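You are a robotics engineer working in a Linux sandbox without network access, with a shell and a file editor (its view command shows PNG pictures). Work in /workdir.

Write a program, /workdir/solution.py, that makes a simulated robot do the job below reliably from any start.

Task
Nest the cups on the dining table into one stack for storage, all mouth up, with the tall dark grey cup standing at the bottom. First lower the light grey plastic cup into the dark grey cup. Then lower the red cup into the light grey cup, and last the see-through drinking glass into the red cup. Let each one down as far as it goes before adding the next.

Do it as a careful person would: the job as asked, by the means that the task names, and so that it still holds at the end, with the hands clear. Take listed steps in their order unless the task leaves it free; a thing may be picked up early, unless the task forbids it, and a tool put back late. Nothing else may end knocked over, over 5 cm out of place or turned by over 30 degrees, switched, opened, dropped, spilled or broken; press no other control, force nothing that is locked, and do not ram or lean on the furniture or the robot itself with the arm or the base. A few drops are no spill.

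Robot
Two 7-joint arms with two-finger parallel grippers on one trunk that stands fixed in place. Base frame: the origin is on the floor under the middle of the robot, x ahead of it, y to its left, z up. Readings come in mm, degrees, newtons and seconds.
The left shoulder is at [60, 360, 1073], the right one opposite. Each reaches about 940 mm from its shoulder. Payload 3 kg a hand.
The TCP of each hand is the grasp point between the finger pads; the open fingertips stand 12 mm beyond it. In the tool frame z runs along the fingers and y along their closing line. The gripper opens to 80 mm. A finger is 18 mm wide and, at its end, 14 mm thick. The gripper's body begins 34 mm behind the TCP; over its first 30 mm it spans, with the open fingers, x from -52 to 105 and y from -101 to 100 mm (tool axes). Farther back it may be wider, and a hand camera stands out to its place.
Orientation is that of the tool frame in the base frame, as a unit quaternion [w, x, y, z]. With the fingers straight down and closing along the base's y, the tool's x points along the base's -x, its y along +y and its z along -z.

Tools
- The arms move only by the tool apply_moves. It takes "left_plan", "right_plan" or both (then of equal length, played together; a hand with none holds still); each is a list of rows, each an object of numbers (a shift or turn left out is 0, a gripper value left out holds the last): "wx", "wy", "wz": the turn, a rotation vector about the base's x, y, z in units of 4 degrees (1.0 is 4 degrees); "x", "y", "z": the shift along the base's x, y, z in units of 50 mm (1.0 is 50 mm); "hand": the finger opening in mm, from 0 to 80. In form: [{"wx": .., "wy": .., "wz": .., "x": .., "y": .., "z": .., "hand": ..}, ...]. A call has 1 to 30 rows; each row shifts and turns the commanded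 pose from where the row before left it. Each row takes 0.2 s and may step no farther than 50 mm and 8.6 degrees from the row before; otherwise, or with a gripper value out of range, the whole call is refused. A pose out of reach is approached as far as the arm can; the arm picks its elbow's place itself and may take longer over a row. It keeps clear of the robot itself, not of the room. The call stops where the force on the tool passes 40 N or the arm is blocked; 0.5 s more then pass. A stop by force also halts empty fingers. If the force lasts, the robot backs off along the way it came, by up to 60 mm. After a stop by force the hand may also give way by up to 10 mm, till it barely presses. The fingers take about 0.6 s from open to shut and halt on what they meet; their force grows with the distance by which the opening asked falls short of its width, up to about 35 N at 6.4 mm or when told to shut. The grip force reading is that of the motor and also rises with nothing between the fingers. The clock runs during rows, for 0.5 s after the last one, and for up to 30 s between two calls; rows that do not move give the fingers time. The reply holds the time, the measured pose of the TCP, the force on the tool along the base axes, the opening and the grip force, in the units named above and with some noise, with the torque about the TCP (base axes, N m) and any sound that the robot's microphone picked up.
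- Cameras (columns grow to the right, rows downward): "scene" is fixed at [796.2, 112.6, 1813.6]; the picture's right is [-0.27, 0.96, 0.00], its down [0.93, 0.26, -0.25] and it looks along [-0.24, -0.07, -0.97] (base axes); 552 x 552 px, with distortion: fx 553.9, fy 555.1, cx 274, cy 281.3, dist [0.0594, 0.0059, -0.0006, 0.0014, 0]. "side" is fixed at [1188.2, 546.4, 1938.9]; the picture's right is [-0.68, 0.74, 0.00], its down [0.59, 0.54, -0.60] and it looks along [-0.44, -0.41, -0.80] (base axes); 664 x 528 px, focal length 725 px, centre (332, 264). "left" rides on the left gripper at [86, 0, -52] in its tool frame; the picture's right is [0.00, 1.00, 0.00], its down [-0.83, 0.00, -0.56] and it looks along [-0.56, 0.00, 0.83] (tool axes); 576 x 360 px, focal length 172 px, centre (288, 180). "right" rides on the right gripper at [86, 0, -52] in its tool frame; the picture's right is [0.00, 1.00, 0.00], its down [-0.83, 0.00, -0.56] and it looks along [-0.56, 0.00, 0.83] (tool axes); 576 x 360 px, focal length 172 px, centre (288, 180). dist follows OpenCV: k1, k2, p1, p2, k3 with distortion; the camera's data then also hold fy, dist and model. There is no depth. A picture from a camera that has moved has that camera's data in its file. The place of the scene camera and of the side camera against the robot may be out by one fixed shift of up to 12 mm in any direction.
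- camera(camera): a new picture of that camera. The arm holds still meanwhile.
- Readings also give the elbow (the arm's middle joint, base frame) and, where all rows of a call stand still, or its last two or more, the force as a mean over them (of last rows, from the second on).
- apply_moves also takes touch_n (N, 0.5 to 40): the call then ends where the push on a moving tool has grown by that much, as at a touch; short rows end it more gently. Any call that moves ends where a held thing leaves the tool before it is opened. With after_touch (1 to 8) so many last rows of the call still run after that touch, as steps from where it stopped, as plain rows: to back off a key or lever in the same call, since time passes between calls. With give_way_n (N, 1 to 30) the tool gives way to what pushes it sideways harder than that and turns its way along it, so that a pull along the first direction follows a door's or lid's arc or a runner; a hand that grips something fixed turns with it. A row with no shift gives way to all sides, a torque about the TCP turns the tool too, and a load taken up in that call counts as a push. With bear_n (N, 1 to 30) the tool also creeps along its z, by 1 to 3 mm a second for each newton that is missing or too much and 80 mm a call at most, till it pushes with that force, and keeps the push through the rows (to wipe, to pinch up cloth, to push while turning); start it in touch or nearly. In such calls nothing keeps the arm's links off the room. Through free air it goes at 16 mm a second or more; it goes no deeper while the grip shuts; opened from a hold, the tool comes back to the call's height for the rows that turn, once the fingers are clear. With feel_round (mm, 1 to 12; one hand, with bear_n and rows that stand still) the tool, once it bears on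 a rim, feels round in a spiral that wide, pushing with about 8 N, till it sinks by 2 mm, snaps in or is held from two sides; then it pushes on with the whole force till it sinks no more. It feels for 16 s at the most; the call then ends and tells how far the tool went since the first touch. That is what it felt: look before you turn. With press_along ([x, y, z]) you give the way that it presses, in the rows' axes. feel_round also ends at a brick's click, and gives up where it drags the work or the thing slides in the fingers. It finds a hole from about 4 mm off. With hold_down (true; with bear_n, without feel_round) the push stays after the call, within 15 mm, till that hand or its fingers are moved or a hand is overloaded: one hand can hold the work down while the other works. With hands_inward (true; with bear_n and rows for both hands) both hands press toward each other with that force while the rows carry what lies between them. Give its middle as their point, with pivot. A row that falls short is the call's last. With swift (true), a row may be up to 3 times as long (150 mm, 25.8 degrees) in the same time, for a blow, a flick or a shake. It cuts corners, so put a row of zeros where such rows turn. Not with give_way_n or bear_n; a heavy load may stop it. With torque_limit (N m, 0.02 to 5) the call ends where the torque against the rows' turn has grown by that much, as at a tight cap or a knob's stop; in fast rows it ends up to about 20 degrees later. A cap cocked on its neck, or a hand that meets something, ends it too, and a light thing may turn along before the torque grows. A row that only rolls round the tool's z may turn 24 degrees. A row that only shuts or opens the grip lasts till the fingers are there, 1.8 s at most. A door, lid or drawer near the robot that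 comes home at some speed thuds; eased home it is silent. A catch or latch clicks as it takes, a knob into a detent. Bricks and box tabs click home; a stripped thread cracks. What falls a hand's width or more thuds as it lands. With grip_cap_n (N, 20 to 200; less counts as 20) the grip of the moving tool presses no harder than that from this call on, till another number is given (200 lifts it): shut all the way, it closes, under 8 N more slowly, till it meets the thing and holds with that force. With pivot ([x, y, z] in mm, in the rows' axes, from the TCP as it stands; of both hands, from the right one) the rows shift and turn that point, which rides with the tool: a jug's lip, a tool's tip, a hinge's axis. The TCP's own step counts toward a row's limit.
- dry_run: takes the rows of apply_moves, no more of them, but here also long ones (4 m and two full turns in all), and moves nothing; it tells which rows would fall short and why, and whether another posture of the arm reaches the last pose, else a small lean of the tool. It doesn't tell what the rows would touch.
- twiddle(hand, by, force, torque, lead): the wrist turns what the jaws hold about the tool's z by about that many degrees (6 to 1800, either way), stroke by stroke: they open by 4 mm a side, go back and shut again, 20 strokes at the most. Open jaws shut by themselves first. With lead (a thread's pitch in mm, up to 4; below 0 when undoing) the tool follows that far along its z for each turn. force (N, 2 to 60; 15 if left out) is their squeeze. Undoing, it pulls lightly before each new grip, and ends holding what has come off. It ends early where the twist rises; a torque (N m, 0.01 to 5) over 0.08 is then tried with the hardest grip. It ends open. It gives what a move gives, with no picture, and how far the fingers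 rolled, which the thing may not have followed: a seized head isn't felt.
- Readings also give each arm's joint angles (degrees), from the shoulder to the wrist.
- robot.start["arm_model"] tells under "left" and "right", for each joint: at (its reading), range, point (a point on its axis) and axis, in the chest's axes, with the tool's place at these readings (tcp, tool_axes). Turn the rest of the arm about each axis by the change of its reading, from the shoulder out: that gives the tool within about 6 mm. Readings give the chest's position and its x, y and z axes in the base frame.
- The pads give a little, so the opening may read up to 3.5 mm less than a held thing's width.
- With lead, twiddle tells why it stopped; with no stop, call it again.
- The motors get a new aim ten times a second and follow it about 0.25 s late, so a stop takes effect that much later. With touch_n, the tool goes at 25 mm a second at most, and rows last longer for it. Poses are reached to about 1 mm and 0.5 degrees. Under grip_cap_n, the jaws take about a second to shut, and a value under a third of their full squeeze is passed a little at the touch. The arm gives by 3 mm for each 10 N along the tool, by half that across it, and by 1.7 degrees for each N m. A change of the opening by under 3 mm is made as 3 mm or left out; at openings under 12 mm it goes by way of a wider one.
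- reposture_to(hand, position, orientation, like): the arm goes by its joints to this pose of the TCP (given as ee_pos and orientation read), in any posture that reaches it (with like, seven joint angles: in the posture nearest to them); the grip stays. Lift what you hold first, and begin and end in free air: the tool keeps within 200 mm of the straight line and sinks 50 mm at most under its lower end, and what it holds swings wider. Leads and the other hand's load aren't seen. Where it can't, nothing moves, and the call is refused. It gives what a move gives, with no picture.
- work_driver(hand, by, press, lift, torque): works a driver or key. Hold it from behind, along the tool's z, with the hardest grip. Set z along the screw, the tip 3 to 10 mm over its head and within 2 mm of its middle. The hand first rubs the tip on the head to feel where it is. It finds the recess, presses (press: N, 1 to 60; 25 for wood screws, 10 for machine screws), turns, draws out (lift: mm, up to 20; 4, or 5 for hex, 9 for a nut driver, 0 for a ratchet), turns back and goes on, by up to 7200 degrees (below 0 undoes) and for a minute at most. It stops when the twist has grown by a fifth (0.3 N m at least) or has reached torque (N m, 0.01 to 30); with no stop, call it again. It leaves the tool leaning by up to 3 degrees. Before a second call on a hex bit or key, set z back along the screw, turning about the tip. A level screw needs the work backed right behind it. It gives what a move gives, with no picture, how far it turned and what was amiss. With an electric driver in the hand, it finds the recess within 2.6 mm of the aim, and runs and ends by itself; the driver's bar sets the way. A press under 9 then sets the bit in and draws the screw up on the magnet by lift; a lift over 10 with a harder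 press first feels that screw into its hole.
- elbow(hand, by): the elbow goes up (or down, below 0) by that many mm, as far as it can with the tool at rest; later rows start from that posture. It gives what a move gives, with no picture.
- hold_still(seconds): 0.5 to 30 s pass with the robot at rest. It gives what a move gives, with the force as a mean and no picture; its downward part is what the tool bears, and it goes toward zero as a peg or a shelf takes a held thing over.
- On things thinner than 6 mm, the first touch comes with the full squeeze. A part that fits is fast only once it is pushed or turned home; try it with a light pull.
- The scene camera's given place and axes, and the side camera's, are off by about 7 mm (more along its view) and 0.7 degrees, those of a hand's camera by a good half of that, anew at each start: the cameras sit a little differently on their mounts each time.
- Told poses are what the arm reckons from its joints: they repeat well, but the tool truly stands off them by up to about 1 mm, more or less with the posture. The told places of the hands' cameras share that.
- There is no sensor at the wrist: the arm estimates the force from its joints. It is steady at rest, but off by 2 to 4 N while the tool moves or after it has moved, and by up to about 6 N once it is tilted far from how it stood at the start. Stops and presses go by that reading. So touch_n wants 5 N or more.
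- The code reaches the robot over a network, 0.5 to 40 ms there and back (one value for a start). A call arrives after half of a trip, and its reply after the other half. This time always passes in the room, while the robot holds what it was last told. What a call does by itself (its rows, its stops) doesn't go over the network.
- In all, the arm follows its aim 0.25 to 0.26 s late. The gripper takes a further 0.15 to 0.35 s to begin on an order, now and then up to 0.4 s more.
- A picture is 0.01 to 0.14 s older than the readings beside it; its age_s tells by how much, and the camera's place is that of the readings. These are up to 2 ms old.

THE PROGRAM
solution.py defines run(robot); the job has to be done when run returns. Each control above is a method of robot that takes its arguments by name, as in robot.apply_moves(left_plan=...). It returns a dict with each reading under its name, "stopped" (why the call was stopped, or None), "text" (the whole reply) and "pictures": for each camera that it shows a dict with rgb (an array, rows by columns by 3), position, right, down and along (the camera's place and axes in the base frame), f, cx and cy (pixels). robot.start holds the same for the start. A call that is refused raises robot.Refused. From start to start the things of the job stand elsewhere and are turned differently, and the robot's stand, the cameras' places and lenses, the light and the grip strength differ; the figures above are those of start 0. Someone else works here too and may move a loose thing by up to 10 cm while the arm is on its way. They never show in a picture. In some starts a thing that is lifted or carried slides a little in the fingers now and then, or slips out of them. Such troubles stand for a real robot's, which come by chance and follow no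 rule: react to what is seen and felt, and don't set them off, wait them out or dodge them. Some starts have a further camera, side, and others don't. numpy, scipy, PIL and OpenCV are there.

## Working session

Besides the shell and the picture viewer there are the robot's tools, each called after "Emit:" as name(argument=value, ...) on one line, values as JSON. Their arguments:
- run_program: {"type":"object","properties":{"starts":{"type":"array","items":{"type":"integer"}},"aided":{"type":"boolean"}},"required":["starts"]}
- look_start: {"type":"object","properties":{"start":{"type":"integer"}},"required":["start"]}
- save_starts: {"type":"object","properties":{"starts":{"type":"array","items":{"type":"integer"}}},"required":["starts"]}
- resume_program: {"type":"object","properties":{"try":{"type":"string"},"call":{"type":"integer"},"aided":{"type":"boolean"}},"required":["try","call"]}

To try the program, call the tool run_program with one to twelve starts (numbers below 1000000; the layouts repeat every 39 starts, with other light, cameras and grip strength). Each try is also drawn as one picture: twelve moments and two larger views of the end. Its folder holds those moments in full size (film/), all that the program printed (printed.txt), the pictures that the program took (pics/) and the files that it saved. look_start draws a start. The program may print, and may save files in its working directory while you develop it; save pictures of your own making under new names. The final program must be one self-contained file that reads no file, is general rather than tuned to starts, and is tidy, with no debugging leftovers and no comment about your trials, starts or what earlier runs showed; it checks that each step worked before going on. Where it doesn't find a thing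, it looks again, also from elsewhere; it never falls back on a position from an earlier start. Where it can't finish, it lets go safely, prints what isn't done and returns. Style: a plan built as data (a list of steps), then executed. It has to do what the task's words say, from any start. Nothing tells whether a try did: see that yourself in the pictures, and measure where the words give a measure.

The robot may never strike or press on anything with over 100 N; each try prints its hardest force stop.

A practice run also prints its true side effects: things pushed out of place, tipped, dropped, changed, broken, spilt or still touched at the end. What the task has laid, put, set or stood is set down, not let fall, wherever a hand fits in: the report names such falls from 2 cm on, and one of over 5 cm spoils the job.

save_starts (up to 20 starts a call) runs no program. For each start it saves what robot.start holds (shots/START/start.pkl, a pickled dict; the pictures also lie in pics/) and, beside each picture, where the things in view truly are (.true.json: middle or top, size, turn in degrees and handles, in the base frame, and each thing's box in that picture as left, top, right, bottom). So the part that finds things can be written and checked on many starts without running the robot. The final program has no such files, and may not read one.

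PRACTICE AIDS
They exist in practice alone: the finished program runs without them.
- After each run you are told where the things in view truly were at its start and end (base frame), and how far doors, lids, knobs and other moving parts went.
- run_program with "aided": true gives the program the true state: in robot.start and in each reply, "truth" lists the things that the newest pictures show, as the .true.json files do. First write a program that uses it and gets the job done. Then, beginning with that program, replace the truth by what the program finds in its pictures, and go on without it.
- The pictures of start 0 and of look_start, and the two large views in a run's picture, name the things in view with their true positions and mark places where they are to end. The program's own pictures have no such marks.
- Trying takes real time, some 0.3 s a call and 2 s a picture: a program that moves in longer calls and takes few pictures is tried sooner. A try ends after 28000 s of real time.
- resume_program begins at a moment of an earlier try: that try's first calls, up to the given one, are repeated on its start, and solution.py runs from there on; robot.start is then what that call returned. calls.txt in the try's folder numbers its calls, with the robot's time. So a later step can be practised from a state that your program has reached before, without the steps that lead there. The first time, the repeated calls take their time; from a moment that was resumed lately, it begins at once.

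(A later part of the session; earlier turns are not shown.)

Emit:
run_program(starts=[4007,5001,5002,5003,5004,5005,5006,5007,5008,5009,5010,5011])

```text
start 4007: the program ran to its end; ended at 200 s after 129 calls; force stops 0; side effects: none; picture: runs/026_start4007/film.png
truly, at the start (base frame, mm): plastic cup middle [701.0, 130.0, 814.0], turned -140.0 degrees; tall plastic cup middle [521.0, 197.0, 824.0], turned 135.0 degrees; plastic cup middle [689.0, 329.0, 805.0], turned -39.0 degrees; drinking glass middle [824.0, -39.0, 813.0], turned -16.0 degrees; bottle cap middle [415.0, 254.0, 767.0], turned 135.0 degrees
truly, at the end (base frame, mm): plastic cup middle [521.0, 195.0, 886.0], turned -155.0 degrees; tall plastic cup middle [521.0, 195.0, 824.0], turned 127.0 degrees; plastic cup middle [521.0, 194.0, 937.0], turned -47.0 degrees; drinking glass middle [522.0, 194.0, 978.0], turned -51.0 degrees
truly, parts that move: keyboard delete key slides from 0 (shut) to 2 (open) mm: -0 at the start, -0 to -0 on the way, -0 at the end; keyboard zero key slides from 0 (shut) to 2 (open) mm: -0 at the start, -0 to -0 on the way, -0 at the end; keyboard nine key slides from 0 (shut) to 2 (open) mm: -0 at the start, -0 to -0 on the way, -0 at the end; keyboard p key slides from 0 (shut) to 2 (open) mm: -0 at the start, -0 to -0 on the way, -0 at the end; keyboard enter key slides from 0 (shut) to 2 (open) mm: -0 at the start, -0 to -0 on the way, -0 at the end; keyboard eight key slides from 0 (shut) to 2 (open) mm: -0 at the start, -0 to -0 on the way, -0 at the end; keyboard o key slides from 0 (shut) to 2 (open) mm: -0 at the start, -0 to -0 on the way, -0 at the end; keyboard seven key slides from 0 (shut) to 2 (open) mm: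 -0 at the start, -0 to -0 on the way, -0 at the end
The light grey cup is in the dark grey cup.
The red cup is in the light grey cup.
Setback: the drinking glass is no longer between the fingers.
The drinking glass is in the red cup.

start 5001: the program ran to its end; ended at 136 s after 103 calls; force stops 0; side effects: none; picture: runs/026_start5001/film.png
truly, at the start (base frame, mm): plastic cup middle [567.0, 52.0, 814.0], turned 53.0 degrees; tall plastic cup middle [465.0, 119.0, 824.0], turned 104.0 degrees; plastic cup middle [688.0, 281.0, 805.0], turned -93.0 degrees; drinking glass middle [747.0, -124.0, 813.0], turned 35.0 degrees; lid middle [629.0, 405.0, 816.0], turned 135.0 degrees; bottle cap middle [344.0, 183.0, 767.0], turned 135.0 degrees; modelling clay tub middle [629.0, 405.0, 789.0], turned 135.0 degrees
truly, at the end (base frame, mm): plastic cup middle [466.0, 122.0, 885.0], turned 34.0 degrees; tall plastic cup middle [466.0, 121.0, 824.0], turned 105.0 degrees; plastic cup middle [466.0, 122.0, 936.0], turned -105.0 degrees; drinking glass middle [466.0, 122.0, 978.0], turned 57.0 degrees; lid middle [629.0, 405.0, 816.0], turned 135.0 degrees
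truly, parts that move: keyboard delete key slides from 0 (shut) to 2 (open) mm: -0 at the start, -0 to -0 on the way, -0 at the end; keyboard zero key slides from 0 (shut) to 2 (open) mm: -0 at the start, -0 to -0 on the way, -0 at the end; keyboard nine key slides from 0 (shut) to 2 (open) mm: -0 at the start, -0 to -0 on the way, -0 at the end; keyboard p key slides from 0 (shut) to 2 (open) mm: -0 at the start, -0 to -0 on the way, -0 at the end; keyboard enter key slides from 0 (shut) to 2 (open) mm: -0 at the start, -0 to -0 on the way, -0 at the end; keyboard eight key slides from 0 (shut) to 2 (open) mm: -0 at the start, -0 to -0 on the way, -0 at the end; keyboard shift key slides from 0 (shut) to 2 (open) mm: -0 at the start, -0 to -0 on the way, -0 at the end; keyboard right key slides from 0 (shut) to 2 (open) mm: -0 at the start, -0 to -0 on the way, -0 at the end
The light grey cup is in the dark grey cup.
The red cup is in the light grey cup.
The drinking glass is in the red cup.

start 5002: the program ran to its end; ended at 159 s after 107 calls; force stops 0; side effects: none; picture: runs/026_start5002/film.png
truly, at the start (base frame, mm): plastic cup middle [664.0, 45.0, 814.0], turned 135.0 degrees; tall plastic cup middle [536.0, 109.0, 824.0], turned -36.0 degrees; plastic cup middle [747.0, 238.0, 805.0], turned -145.0 degrees; drinking glass middle [820.0, -69.0, 813.0], turned 127.0 degrees; bottle cap middle [415.0, 183.0, 767.0], turned 135.0 degrees; lid middle [699.0, 405.0, 816.0], turned 135.0 degrees; charging cable middle [614.0, 434.0, 740.0]
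truly, at the end (base frame, mm): plastic cup middle [536.0, 111.0, 884.0], turned 136.0 degrees; tall plastic cup middle [536.0, 111.0, 824.0], turned -40.0 degrees; plastic cup middle [536.0, 110.0, 935.0], turned -156.0 degrees; drinking glass middle [536.0, 110.0, 978.0], turned 103.0 degrees
truly, parts that move: keyboard delete key slides from 0 (shut) to 2 (open) mm: -0 at the start, -0 to -0 on the way, -0 at the end; keyboard zero key slides from 0 (shut) to 2 (open) mm: -0 at the start, -0 to -0 on the way, -0 at the end; keyboard nine key slides from 0 (shut) to 2 (open) mm: -0 at the start, -0 to -0 on the way, -0 at the end; keyboard p key slides from 0 (shut) to 2 (open) mm: -0 at the start, -0 to -0 on the way, -0 at the end; keyboard eight key slides from 0 (shut) to 2 (open) mm: -0 at the start, -0 to -0 on the way, -0 at the end; keyboard enter key slides from 0 (shut) to 2 (open) mm: -0 at the start, -0 to -0 on the way, -0 at the end; keyboard o key slides from 0 (shut) to 2 (open) mm: -0 at the start, -0 to -0 on the way, -0 at the end; keyboard seven key slides from 0 (shut) to 2 (open) mm: -0 at the start, -0 to -0 on the way, -0 at the end
The light grey cup is in the dark grey cup.
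The red cup is in the light grey cup.
The drinking glass is in the red cup.

start 5003: the program ran to its end; ended at 296 s after 173 calls; force stops 0; side effects: screwdriver was pushed out of place; picture: runs/026_start5003/film.png
truly, at the start (base frame, mm): plastic cup middle [684.0, 105.0, 814.0], turned 76.0 degrees; tall plastic cup middle [557.0, 161.0, 824.0], turned 135.0 degrees; plastic cup middle [764.0, 306.0, 805.0], turned 58.0 degrees; drinking glass middle [809.0, 18.0, 813.0], turned -45.0 degrees
truly, at the end (base frame, mm): plastic cup middle [557.0, 159.0, 885.0], turned 96.0 degrees; tall plastic cup middle [557.0, 159.0, 824.0], turned 136.0 degrees; plastic cup middle [557.0, 159.0, 937.0], turned 24.0 degrees; drinking glass middle [557.0, 159.0, 979.0], turned 152.0 degrees
truly, parts that move: keyboard delete key slides from 0 (shut) to 2 (open) mm: -0 at the start, -0 to -0 on the way, -0 at the end; keyboard zero key slides from 0 (shut) to 2 (open) mm: -0 at the start, -0 to -0 on the way, -0 at the end; keyboard nine key slides from 0 (shut) to 2 (open) mm: -0 at the start, -0 to -0 on the way, -0 at the end; keyboard p key slides from 0 (shut) to 2 (open) mm: -0 at the start, -0 to -0 on the way, -0 at the end; keyboard enter key slides from 0 (shut) to 2 (open) mm: -0 at the start, -0 to -0 on the way, -0 at the end; keyboard eight key slides from 0 (shut) to 2 (open) mm: -0 at the start, -0 to -0 on the way, -0 at the end; keyboard seven key slides from 0 (shut) to 2 (open) mm: -0 at the start, -0 to -0 on the way, -0 at the end; keyboard o key slides from 0 (shut) to 2 (open) mm: -0 at the start, -0 to -0 on the way, -0 at the end
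The light grey cup is in the dark grey cup.
The red cup is in the light grey cup.
Setback: the drinking glass is no longer between the fingers.
The drinking glass is in the red cup.

start 5004: the program ran to its end; ended at 139 s after 99 calls; force stops 0; side effects: none; picture: runs/026_start5004/film.png
truly, at the start (base frame, mm): plastic cup middle [600.0, 71.0, 814.0], turned 25.0 degrees; tall plastic cup middle [486.0, 161.0, 824.0], turned 135.0 degrees; plastic cup middle [676.0, 218.0, 805.0], turned 133.0 degrees; drinking glass middle [775.0, 16.0, 813.0], turned -9.0 degrees; bottle cap middle [379.0, 219.0, 767.0], turned 135.0 degrees; lid middle [664.0, 440.0, 816.0], turned 135.0 degrees; modelling clay tub middle [664.0, 440.0, 789.0], turned 135.0 degrees; charging cable middle [579.0, 470.0, 740.0]
truly, at the end (base frame, mm): plastic cup middle [488.0, 162.0, 883.0], turned 31.0 degrees; tall plastic cup middle [488.0, 162.0, 824.0], turned 135.0 degrees; plastic cup middle [489.0, 162.0, 934.0], turned 99.0 degrees; drinking glass middle [489.0, 162.0, 976.0], turned -47.0 degrees; lid middle [664.0, 440.0, 816.0], turned 135.0 degrees
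truly, parts that move: keyboard delete key slides from 0 (shut) to 2 (open) mm: -0 at the start, -0 to -0 on the way, -0 at the end; keyboard zero key slides from 0 (shut) to 2 (open) mm: -0 at the start, -0 to -0 on the way, -0 at the end; keyboard nine key slides from 0 (shut) to 2 (open) mm: -0 at the start, -0 to -0 on the way, -0 at the end; keyboard p key slides from 0 (shut) to 2 (open) mm: -0 at the start, -0 to -0 on the way, -0 at the end; keyboard eight key slides from 0 (shut) to 2 (open) mm: -0 at the start, -0 to -0 on the way, -0 at the end; keyboard enter key slides from 0 (shut) to 2 (open) mm: -0 at the start, -0 to -0 on the way, -0 at the end; keyboard shift key slides from 0 (shut) to 2 (open) mm: -0 at the start, -0 to -0 on the way, -0 at the end; keyboard right key slides from 0 (shut) to 2 (open) mm: -0 at the start, -0 to -0 on the way, -0 at the end
The light grey cup is in the dark grey cup.
The red cup is in the light grey cup.
The drinking glass is in the red cup.

start 5005: the program ran to its end; ended at 139 s after 102 calls; force stops 0; side effects: none; picture: runs/026_start5005/film.png
truly, at the start (base frame, mm): plastic cup middle [721.0, 105.0, 814.0], turned -141.0 degrees; tall plastic cup middle [551.0, 149.0, 824.0], turned -41.0 degrees; plastic cup middle [735.0, 260.0, 805.0], turned 46.0 degrees; drinking glass middle [768.0, -3.0, 813.0], turned -67.0 degrees; lid middle [735.0, 440.0, 816.0], turned 135.0 degrees; bottle cap middle [450.0, 219.0, 767.0], turned 135.0 degrees
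truly, at the end (base frame, mm): plastic cup middle [551.0, 150.0, 886.0], turned -143.0 degrees; tall plastic cup middle [551.0, 150.0, 824.0], turned -40.0 degrees; plastic cup middle [551.0, 150.0, 937.0], turned 33.0 degrees; drinking glass middle [551.0, 150.0, 979.0], turned -107.0 degrees
truly, parts that move: keyboard delete key slides from 0 (shut) to 2 (open) mm: -0 at the start, -0 to -0 on the way, -0 at the end; keyboard zero key slides from 0 (shut) to 2 (open) mm: -0 at the start, -0 to -0 on the way, -0 at the end; keyboard nine key slides from 0 (shut) to 2 (open) mm: -0 at the start, -0 to -0 on the way, -0 at the end; keyboard enter key slides from 0 (shut) to 2 (open) mm: -0 at the start, -0 to -0 on the way, -0 at the end; keyboard p key slides from 0 (shut) to 2 (open) mm: -0 at the start, -0 to -0 on the way, -0 at the end; keyboard eight key slides from 0 (shut) to 2 (open) mm: -0 at the start, -0 to -0 on the way, -0 at the end; keyboard shift key slides from 0 (shut) to 2 (open) mm: -0 at the start, -0 to -0 on the way, -0 at the end; keyboard seven key slides from 0 (shut) to 2 (open) mm: -0 at the start, -0 to -0 on the way, -0 at the end
The light grey cup is in the dark grey cup.
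The red cup is in the light grey cup.
The drinking glass is in the red cup.

start 5006: the program ran to its end; ended at 233 s after 147 calls; force stops 0; side effects: none; picture: runs/026_start5006/film.png
truly, at the start (base frame, mm): plastic cup middle [617.0, 57.0, 814.0], turned -25.0 degrees; tall plastic cup middle [451.0, 126.0, 824.0], turned 135.0 degrees; plastic cup middle [636.0, 240.0, 805.0], turned 7.0 degrees; drinking glass middle [698.0, -36.0, 813.0], turned 166.0 degrees; door key middle [745.0, 91.0, 762.0], turned 145.0 degrees; lid middle [629.0, 405.0, 816.0], turned 135.0 degrees
truly, at the end (base frame, mm): plastic cup middle [448.0, 128.0, 885.0], turned -46.0 degrees; tall plastic cup middle [448.0, 128.0, 824.0], turned 129.0 degrees; plastic cup middle [449.0, 128.0, 937.0], turned -10.0 degrees; drinking glass middle [450.0, 128.0, 979.0], turned 120.0 degrees; lid middle [629.0, 405.0, 816.0], turned 135.0 degrees
truly, parts that move: keyboard delete key slides from 0 (shut) to 2 (open) mm: -0 at the start, -0 to -0 on the way, -0 at the end; keyboard enter key slides from 0 (shut) to 2 (open) mm: -0 at the start, -0 to -0 on the way, -0 at the end; keyboard shift key slides from 0 (shut) to 2 (open) mm: -0 at the start, -0 to -0 on the way, -0 at the end; keyboard zero key slides from 0 (shut) to 2 (open) mm: -0 at the start, -0 to -0 on the way, -0 at the end; keyboard nine key slides from 0 (shut) to 2 (open) mm: -0 at the start, -0 to -0 on the way, -0 at the end; keyboard p key slides from 0 (shut) to 2 (open) mm: -0 at the start, -0 to -0 on the way, -0 at the end; keyboard eight key slides from 0 (shut) to 2 (open) mm: -0 at the start, -0 to -0 on the way, -0 at the end; keyboard o key slides from 0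 (shut) to 2 (open) mm: -0 at the start, -0 to -0 on the way, -0 at the end
The light grey cup is in the dark grey cup.
The red cup is in the light grey cup.
Setback: the drinking glass is no longer between the fingers.
The drinking glass is in the red cup.

start 5007: the program ran to its end; ended at 145 s after 102 calls; force stops 0; side effects: none; picture: runs/026_start5007/film.png
truly, at the start (base frame, mm): plastic cup middle [683.0, 117.0, 814.0], turned 128.0 degrees; tall plastic cup middle [573.0, 180.0, 824.0], turned 19.0 degrees; plastic cup middle [752.0, 315.0, 805.0], turned -25.0 degrees; drinking glass middle [785.0, 40.0, 813.0], turned 152.0 degrees; lid middle [735.0, 440.0, 816.0], turned 135.0 degrees; bottle cap middle [450.0, 219.0, 767.0], turned 135.0 degrees; charging cable middle [650.0, 470.0, 740.0]; modelling clay tub middle [735.0, 440.0, 789.0], turned 135.0 degrees
truly, at the end (base frame, mm): plastic cup middle [574.0, 181.0, 885.0], turned 97.0 degrees; tall plastic cup middle [574.0, 181.0, 824.0], turned 20.0 degrees; plastic cup middle [574.0, 181.0, 936.0], turned -44.0 degrees; drinking glass middle [574.0, 181.0, 978.0], turned 109.0 degrees
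truly, parts that move: keyboard delete key slides from 0 (shut) to 2 (open) mm: -0 at the start, -0 to -0 on the way, -0 at the end; keyboard zero key slides from 0 (shut) to 2 (open) mm: -0 at the start, -0 to -0 on the way, -0 at the end; keyboard nine key slides from 0 (shut) to 2 (open) mm: -0 at the start, -0 to -0 on the way, -0 at the end; keyboard enter key slides from 0 (shut) to 2 (open) mm: -0 at the start, -0 to -0 on the way, -0 at the end; keyboard p key slides from 0 (shut) to 2 (open) mm: -0 at the start, -0 to -0 on the way, -0 at the end; keyboard eight key slides from 0 (shut) to 2 (open) mm: -0 at the start, -0 to -0 on the way, -0 at the end; keyboard o key slides from 0 (shut) to 2 (open) mm: -0 at the start, -0 to -0 on the way, -0 at the end; keyboard seven key slides from 0 (shut) to 2 (open) mm: -0 at the start, -0 to -0 on the way, -0 at the end
The light grey cup is in the dark grey cup.
The red cup is in the light grey cup.
The drinking glass is in the red cup.

start 5008: the program ran to its end; ended at 134 s after 95 calls; force stops 0; side effects: none; picture: runs/026_start5008/film.png
truly, at the start (base frame, mm): plastic cup middle [643.0, 33.0, 814.0], turned 105.0 degrees; tall plastic cup middle [521.0, 126.0, 824.0], turned 135.0 degrees; plastic cup middle [737.0, 308.0, 805.0], turned -56.0 degrees; drinking glass middle [864.0, -160.0, 813.0], turned -118.0 degrees; lid middle [699.0, 405.0, 816.0], turned 135.0 degrees; modelling clay tub middle [699.0, 405.0, 789.0], turned 135.0 degrees; charging cable middle [614.0, 434.0, 740.0]; bottle cap middle [415.0, 183.0, 767.0], turned 135.0 degrees
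truly, at the end (base frame, mm): plastic cup middle [521.0, 126.0, 885.0], turned 107.0 degrees; tall plastic cup middle [521.0, 126.0, 824.0], turned 139.0 degrees; plastic cup middle [521.0, 127.0, 935.0], turned -73.0 degrees; drinking glass middle [521.0, 127.0, 977.0], turned -132.0 degrees
truly, parts that move: keyboard delete key slides from 0 (shut) to 2 (open) mm: -0 at the start, -0 to -0 on the way, -0 at the end; keyboard zero key slides from 0 (shut) to 2 (open) mm: -0 at the start, -0 to -0 on the way, -0 at the end; keyboard nine key slides from 0 (shut) to 2 (open) mm: -0 at the start, -0 to -0 on the way, -0 at the end; keyboard p key slides from 0 (shut) to 2 (open) mm: -0 at the start, -0 to -0 on the way, -0 at the end; keyboard eight key slides from 0 (shut) to 2 (open) mm: -0 at the start, -0 to -0 on the way, -0 at the end; keyboard enter key slides from 0 (shut) to 2 (open) mm: -0 at the start, -0 to -0 on the way, -0 at the end; keyboard six key slides from 0 (shut) to 2 (open) mm: -0 at the start, -0 to -0 on the way, -0 at the end; keyboard five key slides from 0 (shut) to 2 (open) mm: -0 at the start, -0 to -0 on the way, -0 at the end
The light grey cup is in the dark grey cup.
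The red cup is in the light grey cup.
The drinking glass is in the red cup.

start 5009: the program ran to its end; ended at 141 s after 100 calls; force stops 0; side effects: none; picture: runs/026_start5009/film.png
truly, at the start (base frame, mm): plastic cup middle [593.0, 45.0, 814.0], turned 135.0 degrees; tall plastic cup middle [451.0, 126.0, 824.0], turned 135.0 degrees; plastic cup middle [612.0, 264.0, 805.0], turned 132.0 degrees; drinking glass middle [815.0, -216.0, 813.0], turned -128.0 degrees; lid middle [629.0, 405.0, 816.0], turned 135.0 degrees; modelling clay tub middle [629.0, 405.0, 789.0], turned 135.0 degrees; bottle cap middle [344.0, 183.0, 767.0], turned 135.0 degrees; charging cable middle [543.0, 434.0, 740.0]
truly, at the end (base frame, mm): plastic cup middle [450.0, 125.0, 885.0], turned 142.0 degrees; tall plastic cup middle [450.0, 125.0, 824.0], turned 138.0 degrees; plastic cup middle [450.0, 125.0, 936.0], turned 110.0 degrees; drinking glass middle [451.0, 125.0, 978.0], turned -126.0 degrees; lid middle [629.0, 405.0, 816.0], turned 135.0 degrees
truly, parts that move: keyboard delete key slides from 0 (shut) to 2 (open) mm: -0 at the start, -0 to -0 on the way, -0 at the end; keyboard zero key slides from 0 (shut) to 2 (open) mm: -0 at the start, -0 to -0 on the way, -0 at the end; keyboard nine key slides from 0 (shut) to 2 (open) mm: -0 at the start, -0 to -0 on the way, -0 at the end; keyboard p key slides from 0 (shut) to 2 (open) mm: -0 at the start, -0 to -0 on the way, -0 at the end; keyboard eight key slides from 0 (shut) to 2 (open) mm: -0 at the start, -0 to -0 on the way, -0 at the end; keyboard enter key slides from 0 (shut) to 2 (open) mm: -0 at the start, -0 to -0 on the way, -0 at the end; keyboard o key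 slides from 0 (shut) to 2 (open) mm: -0 at the start, -0 to -0 on the way, -0 at the end; keyboard three key slides from 0 (shut) to 2 (open) mm: -0 at the start, -0 to -0 on the way, -0 at the end
The light grey cup is in the dark grey cup.
The red cup is in the light grey cup.
The drinking glass is in the red cup.

start 5010: the program ran to its end; ended at 152 s after 109 calls; force stops 0; side effects: none; picture: runs/026_start5010/film.png
truly, at the start (base frame, mm): plastic cup middle [643.0, 129.0, 814.0], turned 121.0 degrees; tall plastic cup middle [521.0, 197.0, 824.0], turned 135.0 degrees; plastic cup middle [677.0, 330.0, 805.0], turned 30.0 degrees; drinking glass middle [894.0, -115.0, 813.0], turned 32.0 degrees; bottle cap middle [415.0, 254.0, 767.0], turned 135.0 degrees
truly, at the end (base frame, mm): plastic cup middle [520.0, 199.0, 884.0], turned 145.0 degrees; tall plastic cup middle [520.0, 199.0, 824.0], turned 150.0 degrees; plastic cup middle [520.0, 198.0, 935.0], turned 2.0 degrees; drinking glass middle [521.0, 198.0, 977.0], turned 6.0 degrees
truly, parts that move: keyboard delete key slides from 0 (shut) to 2 (open) mm: -0 at the start, -0 to -0 on the way, -0 at the end; keyboard zero key slides from 0 (shut) to 2 (open) mm: -0 at the start, -0 to -0 on the way, -0 at the end; keyboard nine key slides from 0 (shut) to 2 (open) mm: -0 at the start, -0 to -0 on the way, -0 at the end; keyboard p key slides from 0 (shut) to 2 (open) mm: -0 at the start, -0 to -0 on the way, -0 at the end; keyboard enter key slides from 0 (shut) to 2 (open) mm: -0 at the start, -0 to -0 on the way, -0 at the end; keyboard eight key slides from 0 (shut) to 2 (open) mm: -0 at the start, -0 to -0 on the way, -0 at the end; keyboard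 four key slides from 0 (shut) to 2 (open) mm: -0 at the start, -0 to -0 on the way, -0 at the end; keyboard five key slides from 0 (shut) to 2 (open) mm: -0 at the start, -0 to -0 on the way, -0 at the end
The light grey cup is in the dark grey cup.
The red cup is in the light grey cup.
The drinking glass is in the red cup.

start 5011: the program ran to its end; ended at 139 s after 96 calls; force stops 0; side effects: none; picture: runs/026_start5011/film.png
truly, at the start (base frame, mm): plastic cup middle [701.0, 29.0, 814.0], turned -159.0 degrees; tall plastic cup middle [557.0, 91.0, 824.0], turned 135.0 degrees; plastic cup middle [728.0, 224.0, 805.0], turned -2.0 degrees; drinking glass middle [820.0, -78.0, 813.0], turned 178.0 degrees; bottle cap middle [450.0, 148.0, 767.0], turned 135.0 degrees; lid middle [735.0, 370.0, 816.0], turned 135.0 degrees; modelling clay tub middle [735.0, 370.0, 789.0], turned 135.0 degrees; charging cable middle [650.0, 399.0, 740.0]
truly, at the end (base frame, mm): plastic cup middle [558.0, 92.0, 886.0], turned 177.0 degrees; tall plastic cup middle [558.0, 92.0, 824.0], turned 136.0 degrees; plastic cup middle [558.0, 92.0, 937.0], turned -8.0 degrees; drinking glass middle [557.0, 92.0, 979.0], turned 116.0 degrees
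truly, parts that move: keyboard delete key slides from 0 (shut) to 2 (open) mm: -0 at the start, -0 to -0 on the way, -0 at the end; keyboard zero key slides from 0 (shut) to 2 (open) mm: -0 at the start, -0 to -0 on the way, -0 at the end; keyboard nine key slides from 0 (shut) to 2 (open) mm: -0 at the start, -0 to -0 on the way, -0 at the end; keyboard p key slides from 0 (shut) to 2 (open) mm: -0 at the start, -0 to -0 on the way, -0 at the end; keyboard enter key slides from 0 (shut) to 2 (open) mm: -0 at the start, -0 to -0 on the way, -0 at the end; keyboard eight key slides from 0 (shut) to 2 (open) mm: -0 at the start, -0 to -0 on the way, -0 at the end; keyboard seven key slides from 0 (shut) to 2 (open) mm: -0 at the start, -0 to -0 on the way, -0 at the end; keyboard o key slides from 0 (shut) to 2 (open) mm: -0 at the start, -0 to -0 on the way, -0 at the end
The light grey cup is in the dark grey cup.
The red cup is in the light grey cup.
The drinking glass is in the red cup.
```

```bash
cd /workdir && md5sum solution.py solution_v6.py && ls runs/026_start5003/pics | grep png | tr '\n' ' '; echo; sed -n 68,100p runs/026_start5003/calls.txt | tr '\n' ';'
```

```text
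5a5cc55be7e0eb1cfde69ec6680654d8  solution.py
5a5cc55be7e0eb1cfde69ec6680654d8  solution_v6.py
000_left.png 000_right.png 000_scene.png 000_side.png 001_left.png 002_right.png 003_scene.png 004_side.png 011_left.png 013_left.png 015_left.png 020_left.png 024_left.png 026_left.png 032_left.png 038_left.png 048_left.png 051_left.png 054_left.png 056_left.png 061_left.png 064_left.png 067_left.png 073_left.png 079_left.png 088_left.png 095_right.png 097_right.png 099_right.png 110_left.png 111_right.png 112_scene.png 113_side.png 119_right.png 122_right.png 124_right.png 129_right.png 134_right.png 138_right.png 141_right.png 147_left.png 150_left.png 152_left.png 156_left.png 162_left.png 166_left.png 170_left.png 173_left.png 175_left.png 177_left.png 182_left.png 185_left.png 187_left.png 192_left.png 201_left.png 
68 90.9 s apply_moves;69 92.0 s apply_moves;70 92.7 s apply_moves;71 94.2 s apply_moves;72 95.7 s apply_moves;73 96.4 s apply_moves;74 96.4 s camera;75 100.0 s apply_moves;76 100.0 s dry_run;77 106.6 s apply_moves;78 108.4 s apply_moves;79 108.4 s camera;80 110.8 s apply_moves;81 110.8 s camera;82 112.0 s apply_moves;83 112.0 s camera;84 114.3 s apply_moves;85 115.9 s apply_moves;86 117.9 s apply_moves;87 124.4 s apply_moves;88 126.3 s apply_moves;89 129.2 s apply_moves;90 132.0 s apply_moves;91 132.0 s camera;92 132.1 s camera;93 132.1 s camera;94 132.1 s camera;95 155.1 s apply_moves;96 155.1 s dry_run;97 156.6 s apply_moves;98 162.5 s apply_moves;99 162.5 s camera;100 171.6 s apply_moves;
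```

View /workdir/runs/026_start5003/film.png

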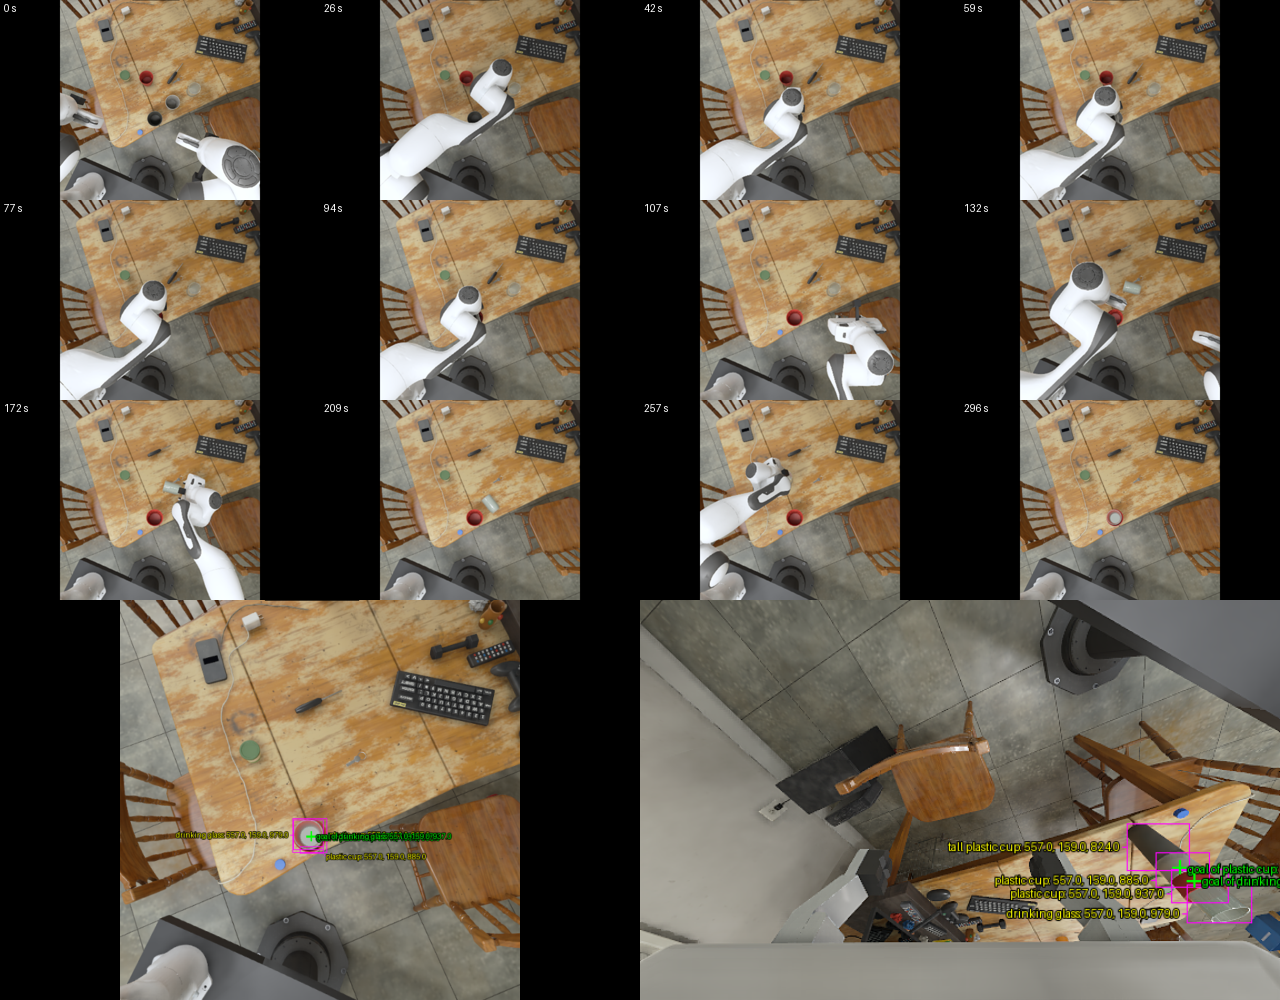

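```bash
cd /workdir && ls runs/026_start5006/film | tr '\n' ' '; python - <<'E'
import cv2,glob,numpy as np
ims=[]
for r in sorted(glob.glob('runs/026_*')):
    im=cv2.imread(r+'/film.png')[600:1000,120:520].copy()
    cv2.putText(im,r[-4:],(5,22),0,.8,(0,255,255),2); ims.append(im)
cv2.imwrite('sheet026.png',np.vstack([np.hstack(ims[i:i+4]) for i in range(0,12,4)]))
E
grep -c Setback runs/026_*/printed.txt | tr '\n' ' '; grep -niE "start [0-9]|trial run|debug|earlier|todo" solution.py; md5sum solution.py
```

```text
00_0s.png 01_26s.png 02_38s.png 03_54s.png 04_73s.png 05_89s.png 06_101s.png 07_123s.png 08_150s.png 09_184s.png 10_205s.png 11_233s.png runs/026_start4007/printed.txt:1 runs/026_start5001/printed.txt:0 runs/026_start5002/printed.txt:0 runs/026_start5003/printed.txt:1 runs/026_start5004/printed.txt:0 runs/026_start5005/printed.txt:0 runs/026_start5006/printed.txt:1 runs/026_start5007/printed.txt:0 runs/026_start5008/printed.txt:0 runs/026_start5009/printed.txt:0 runs/026_start5010/printed.txt:0 runs/026_start5011/printed.txt:0 5a5cc55be7e0eb1cfde69ec6680654d8  solution.py
```

View /workdir/sheet026.png

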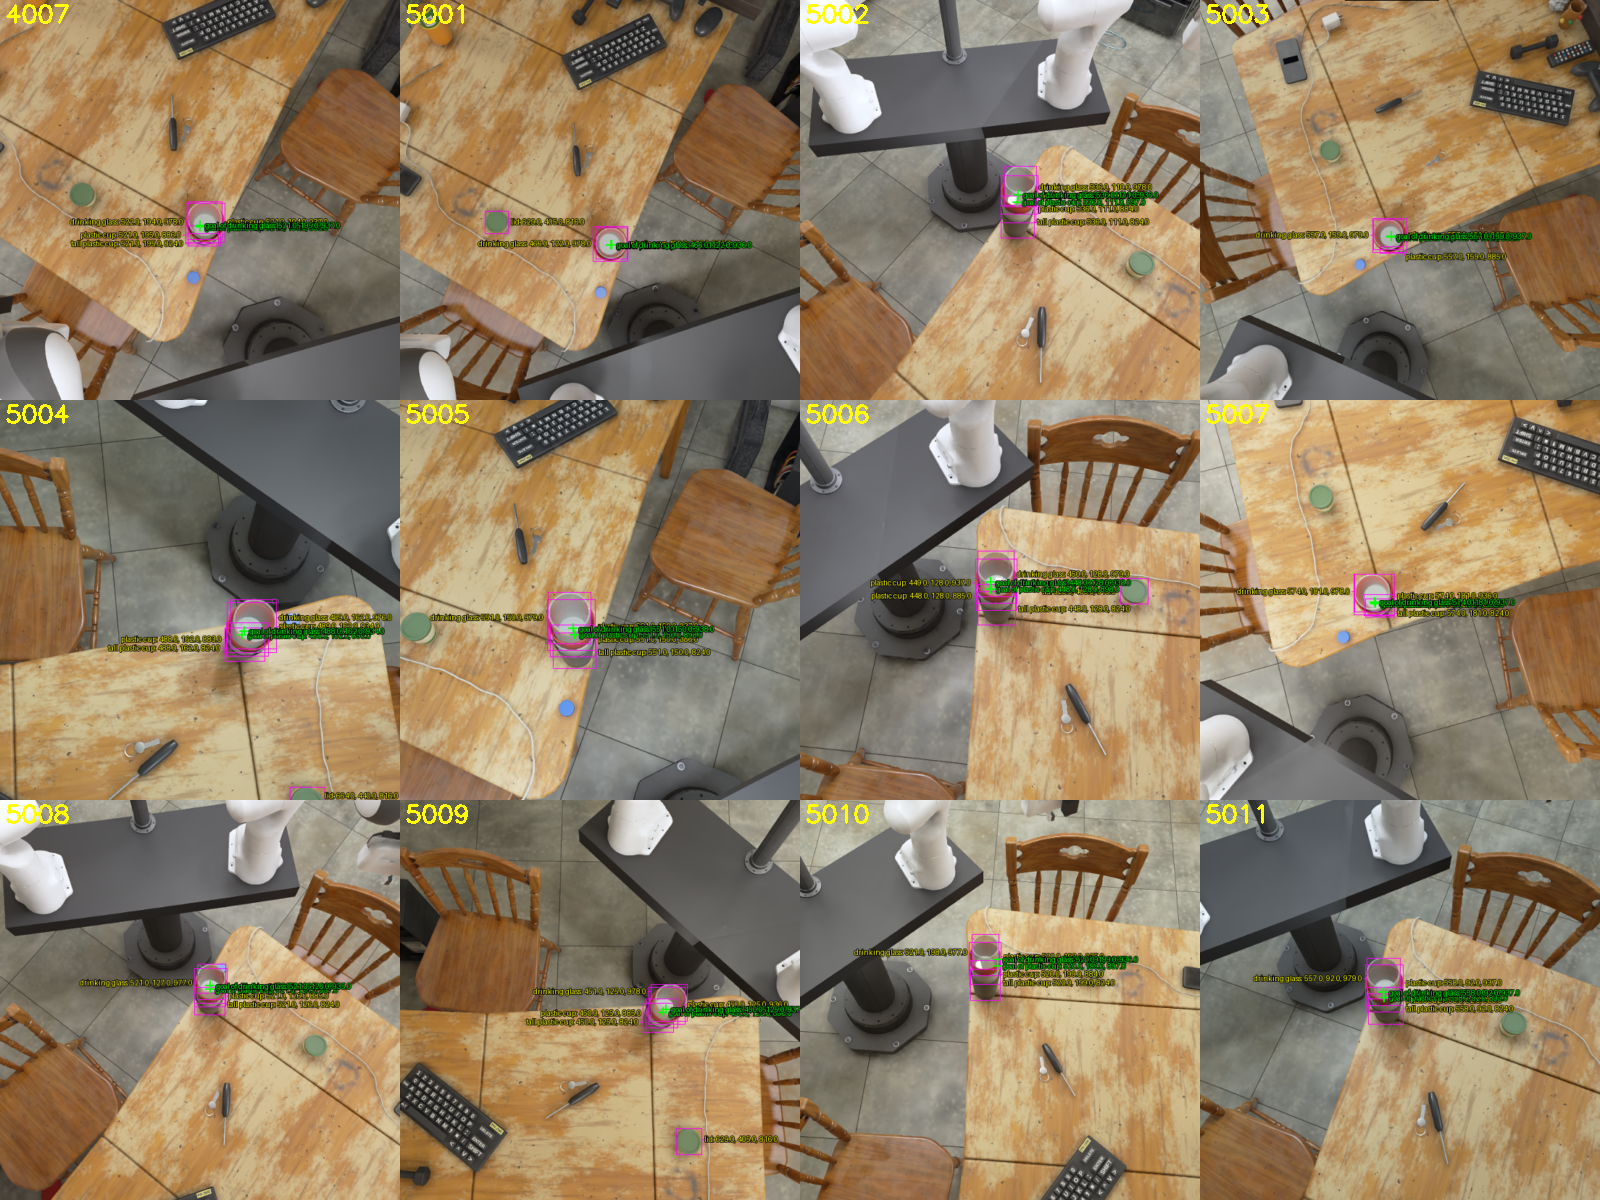

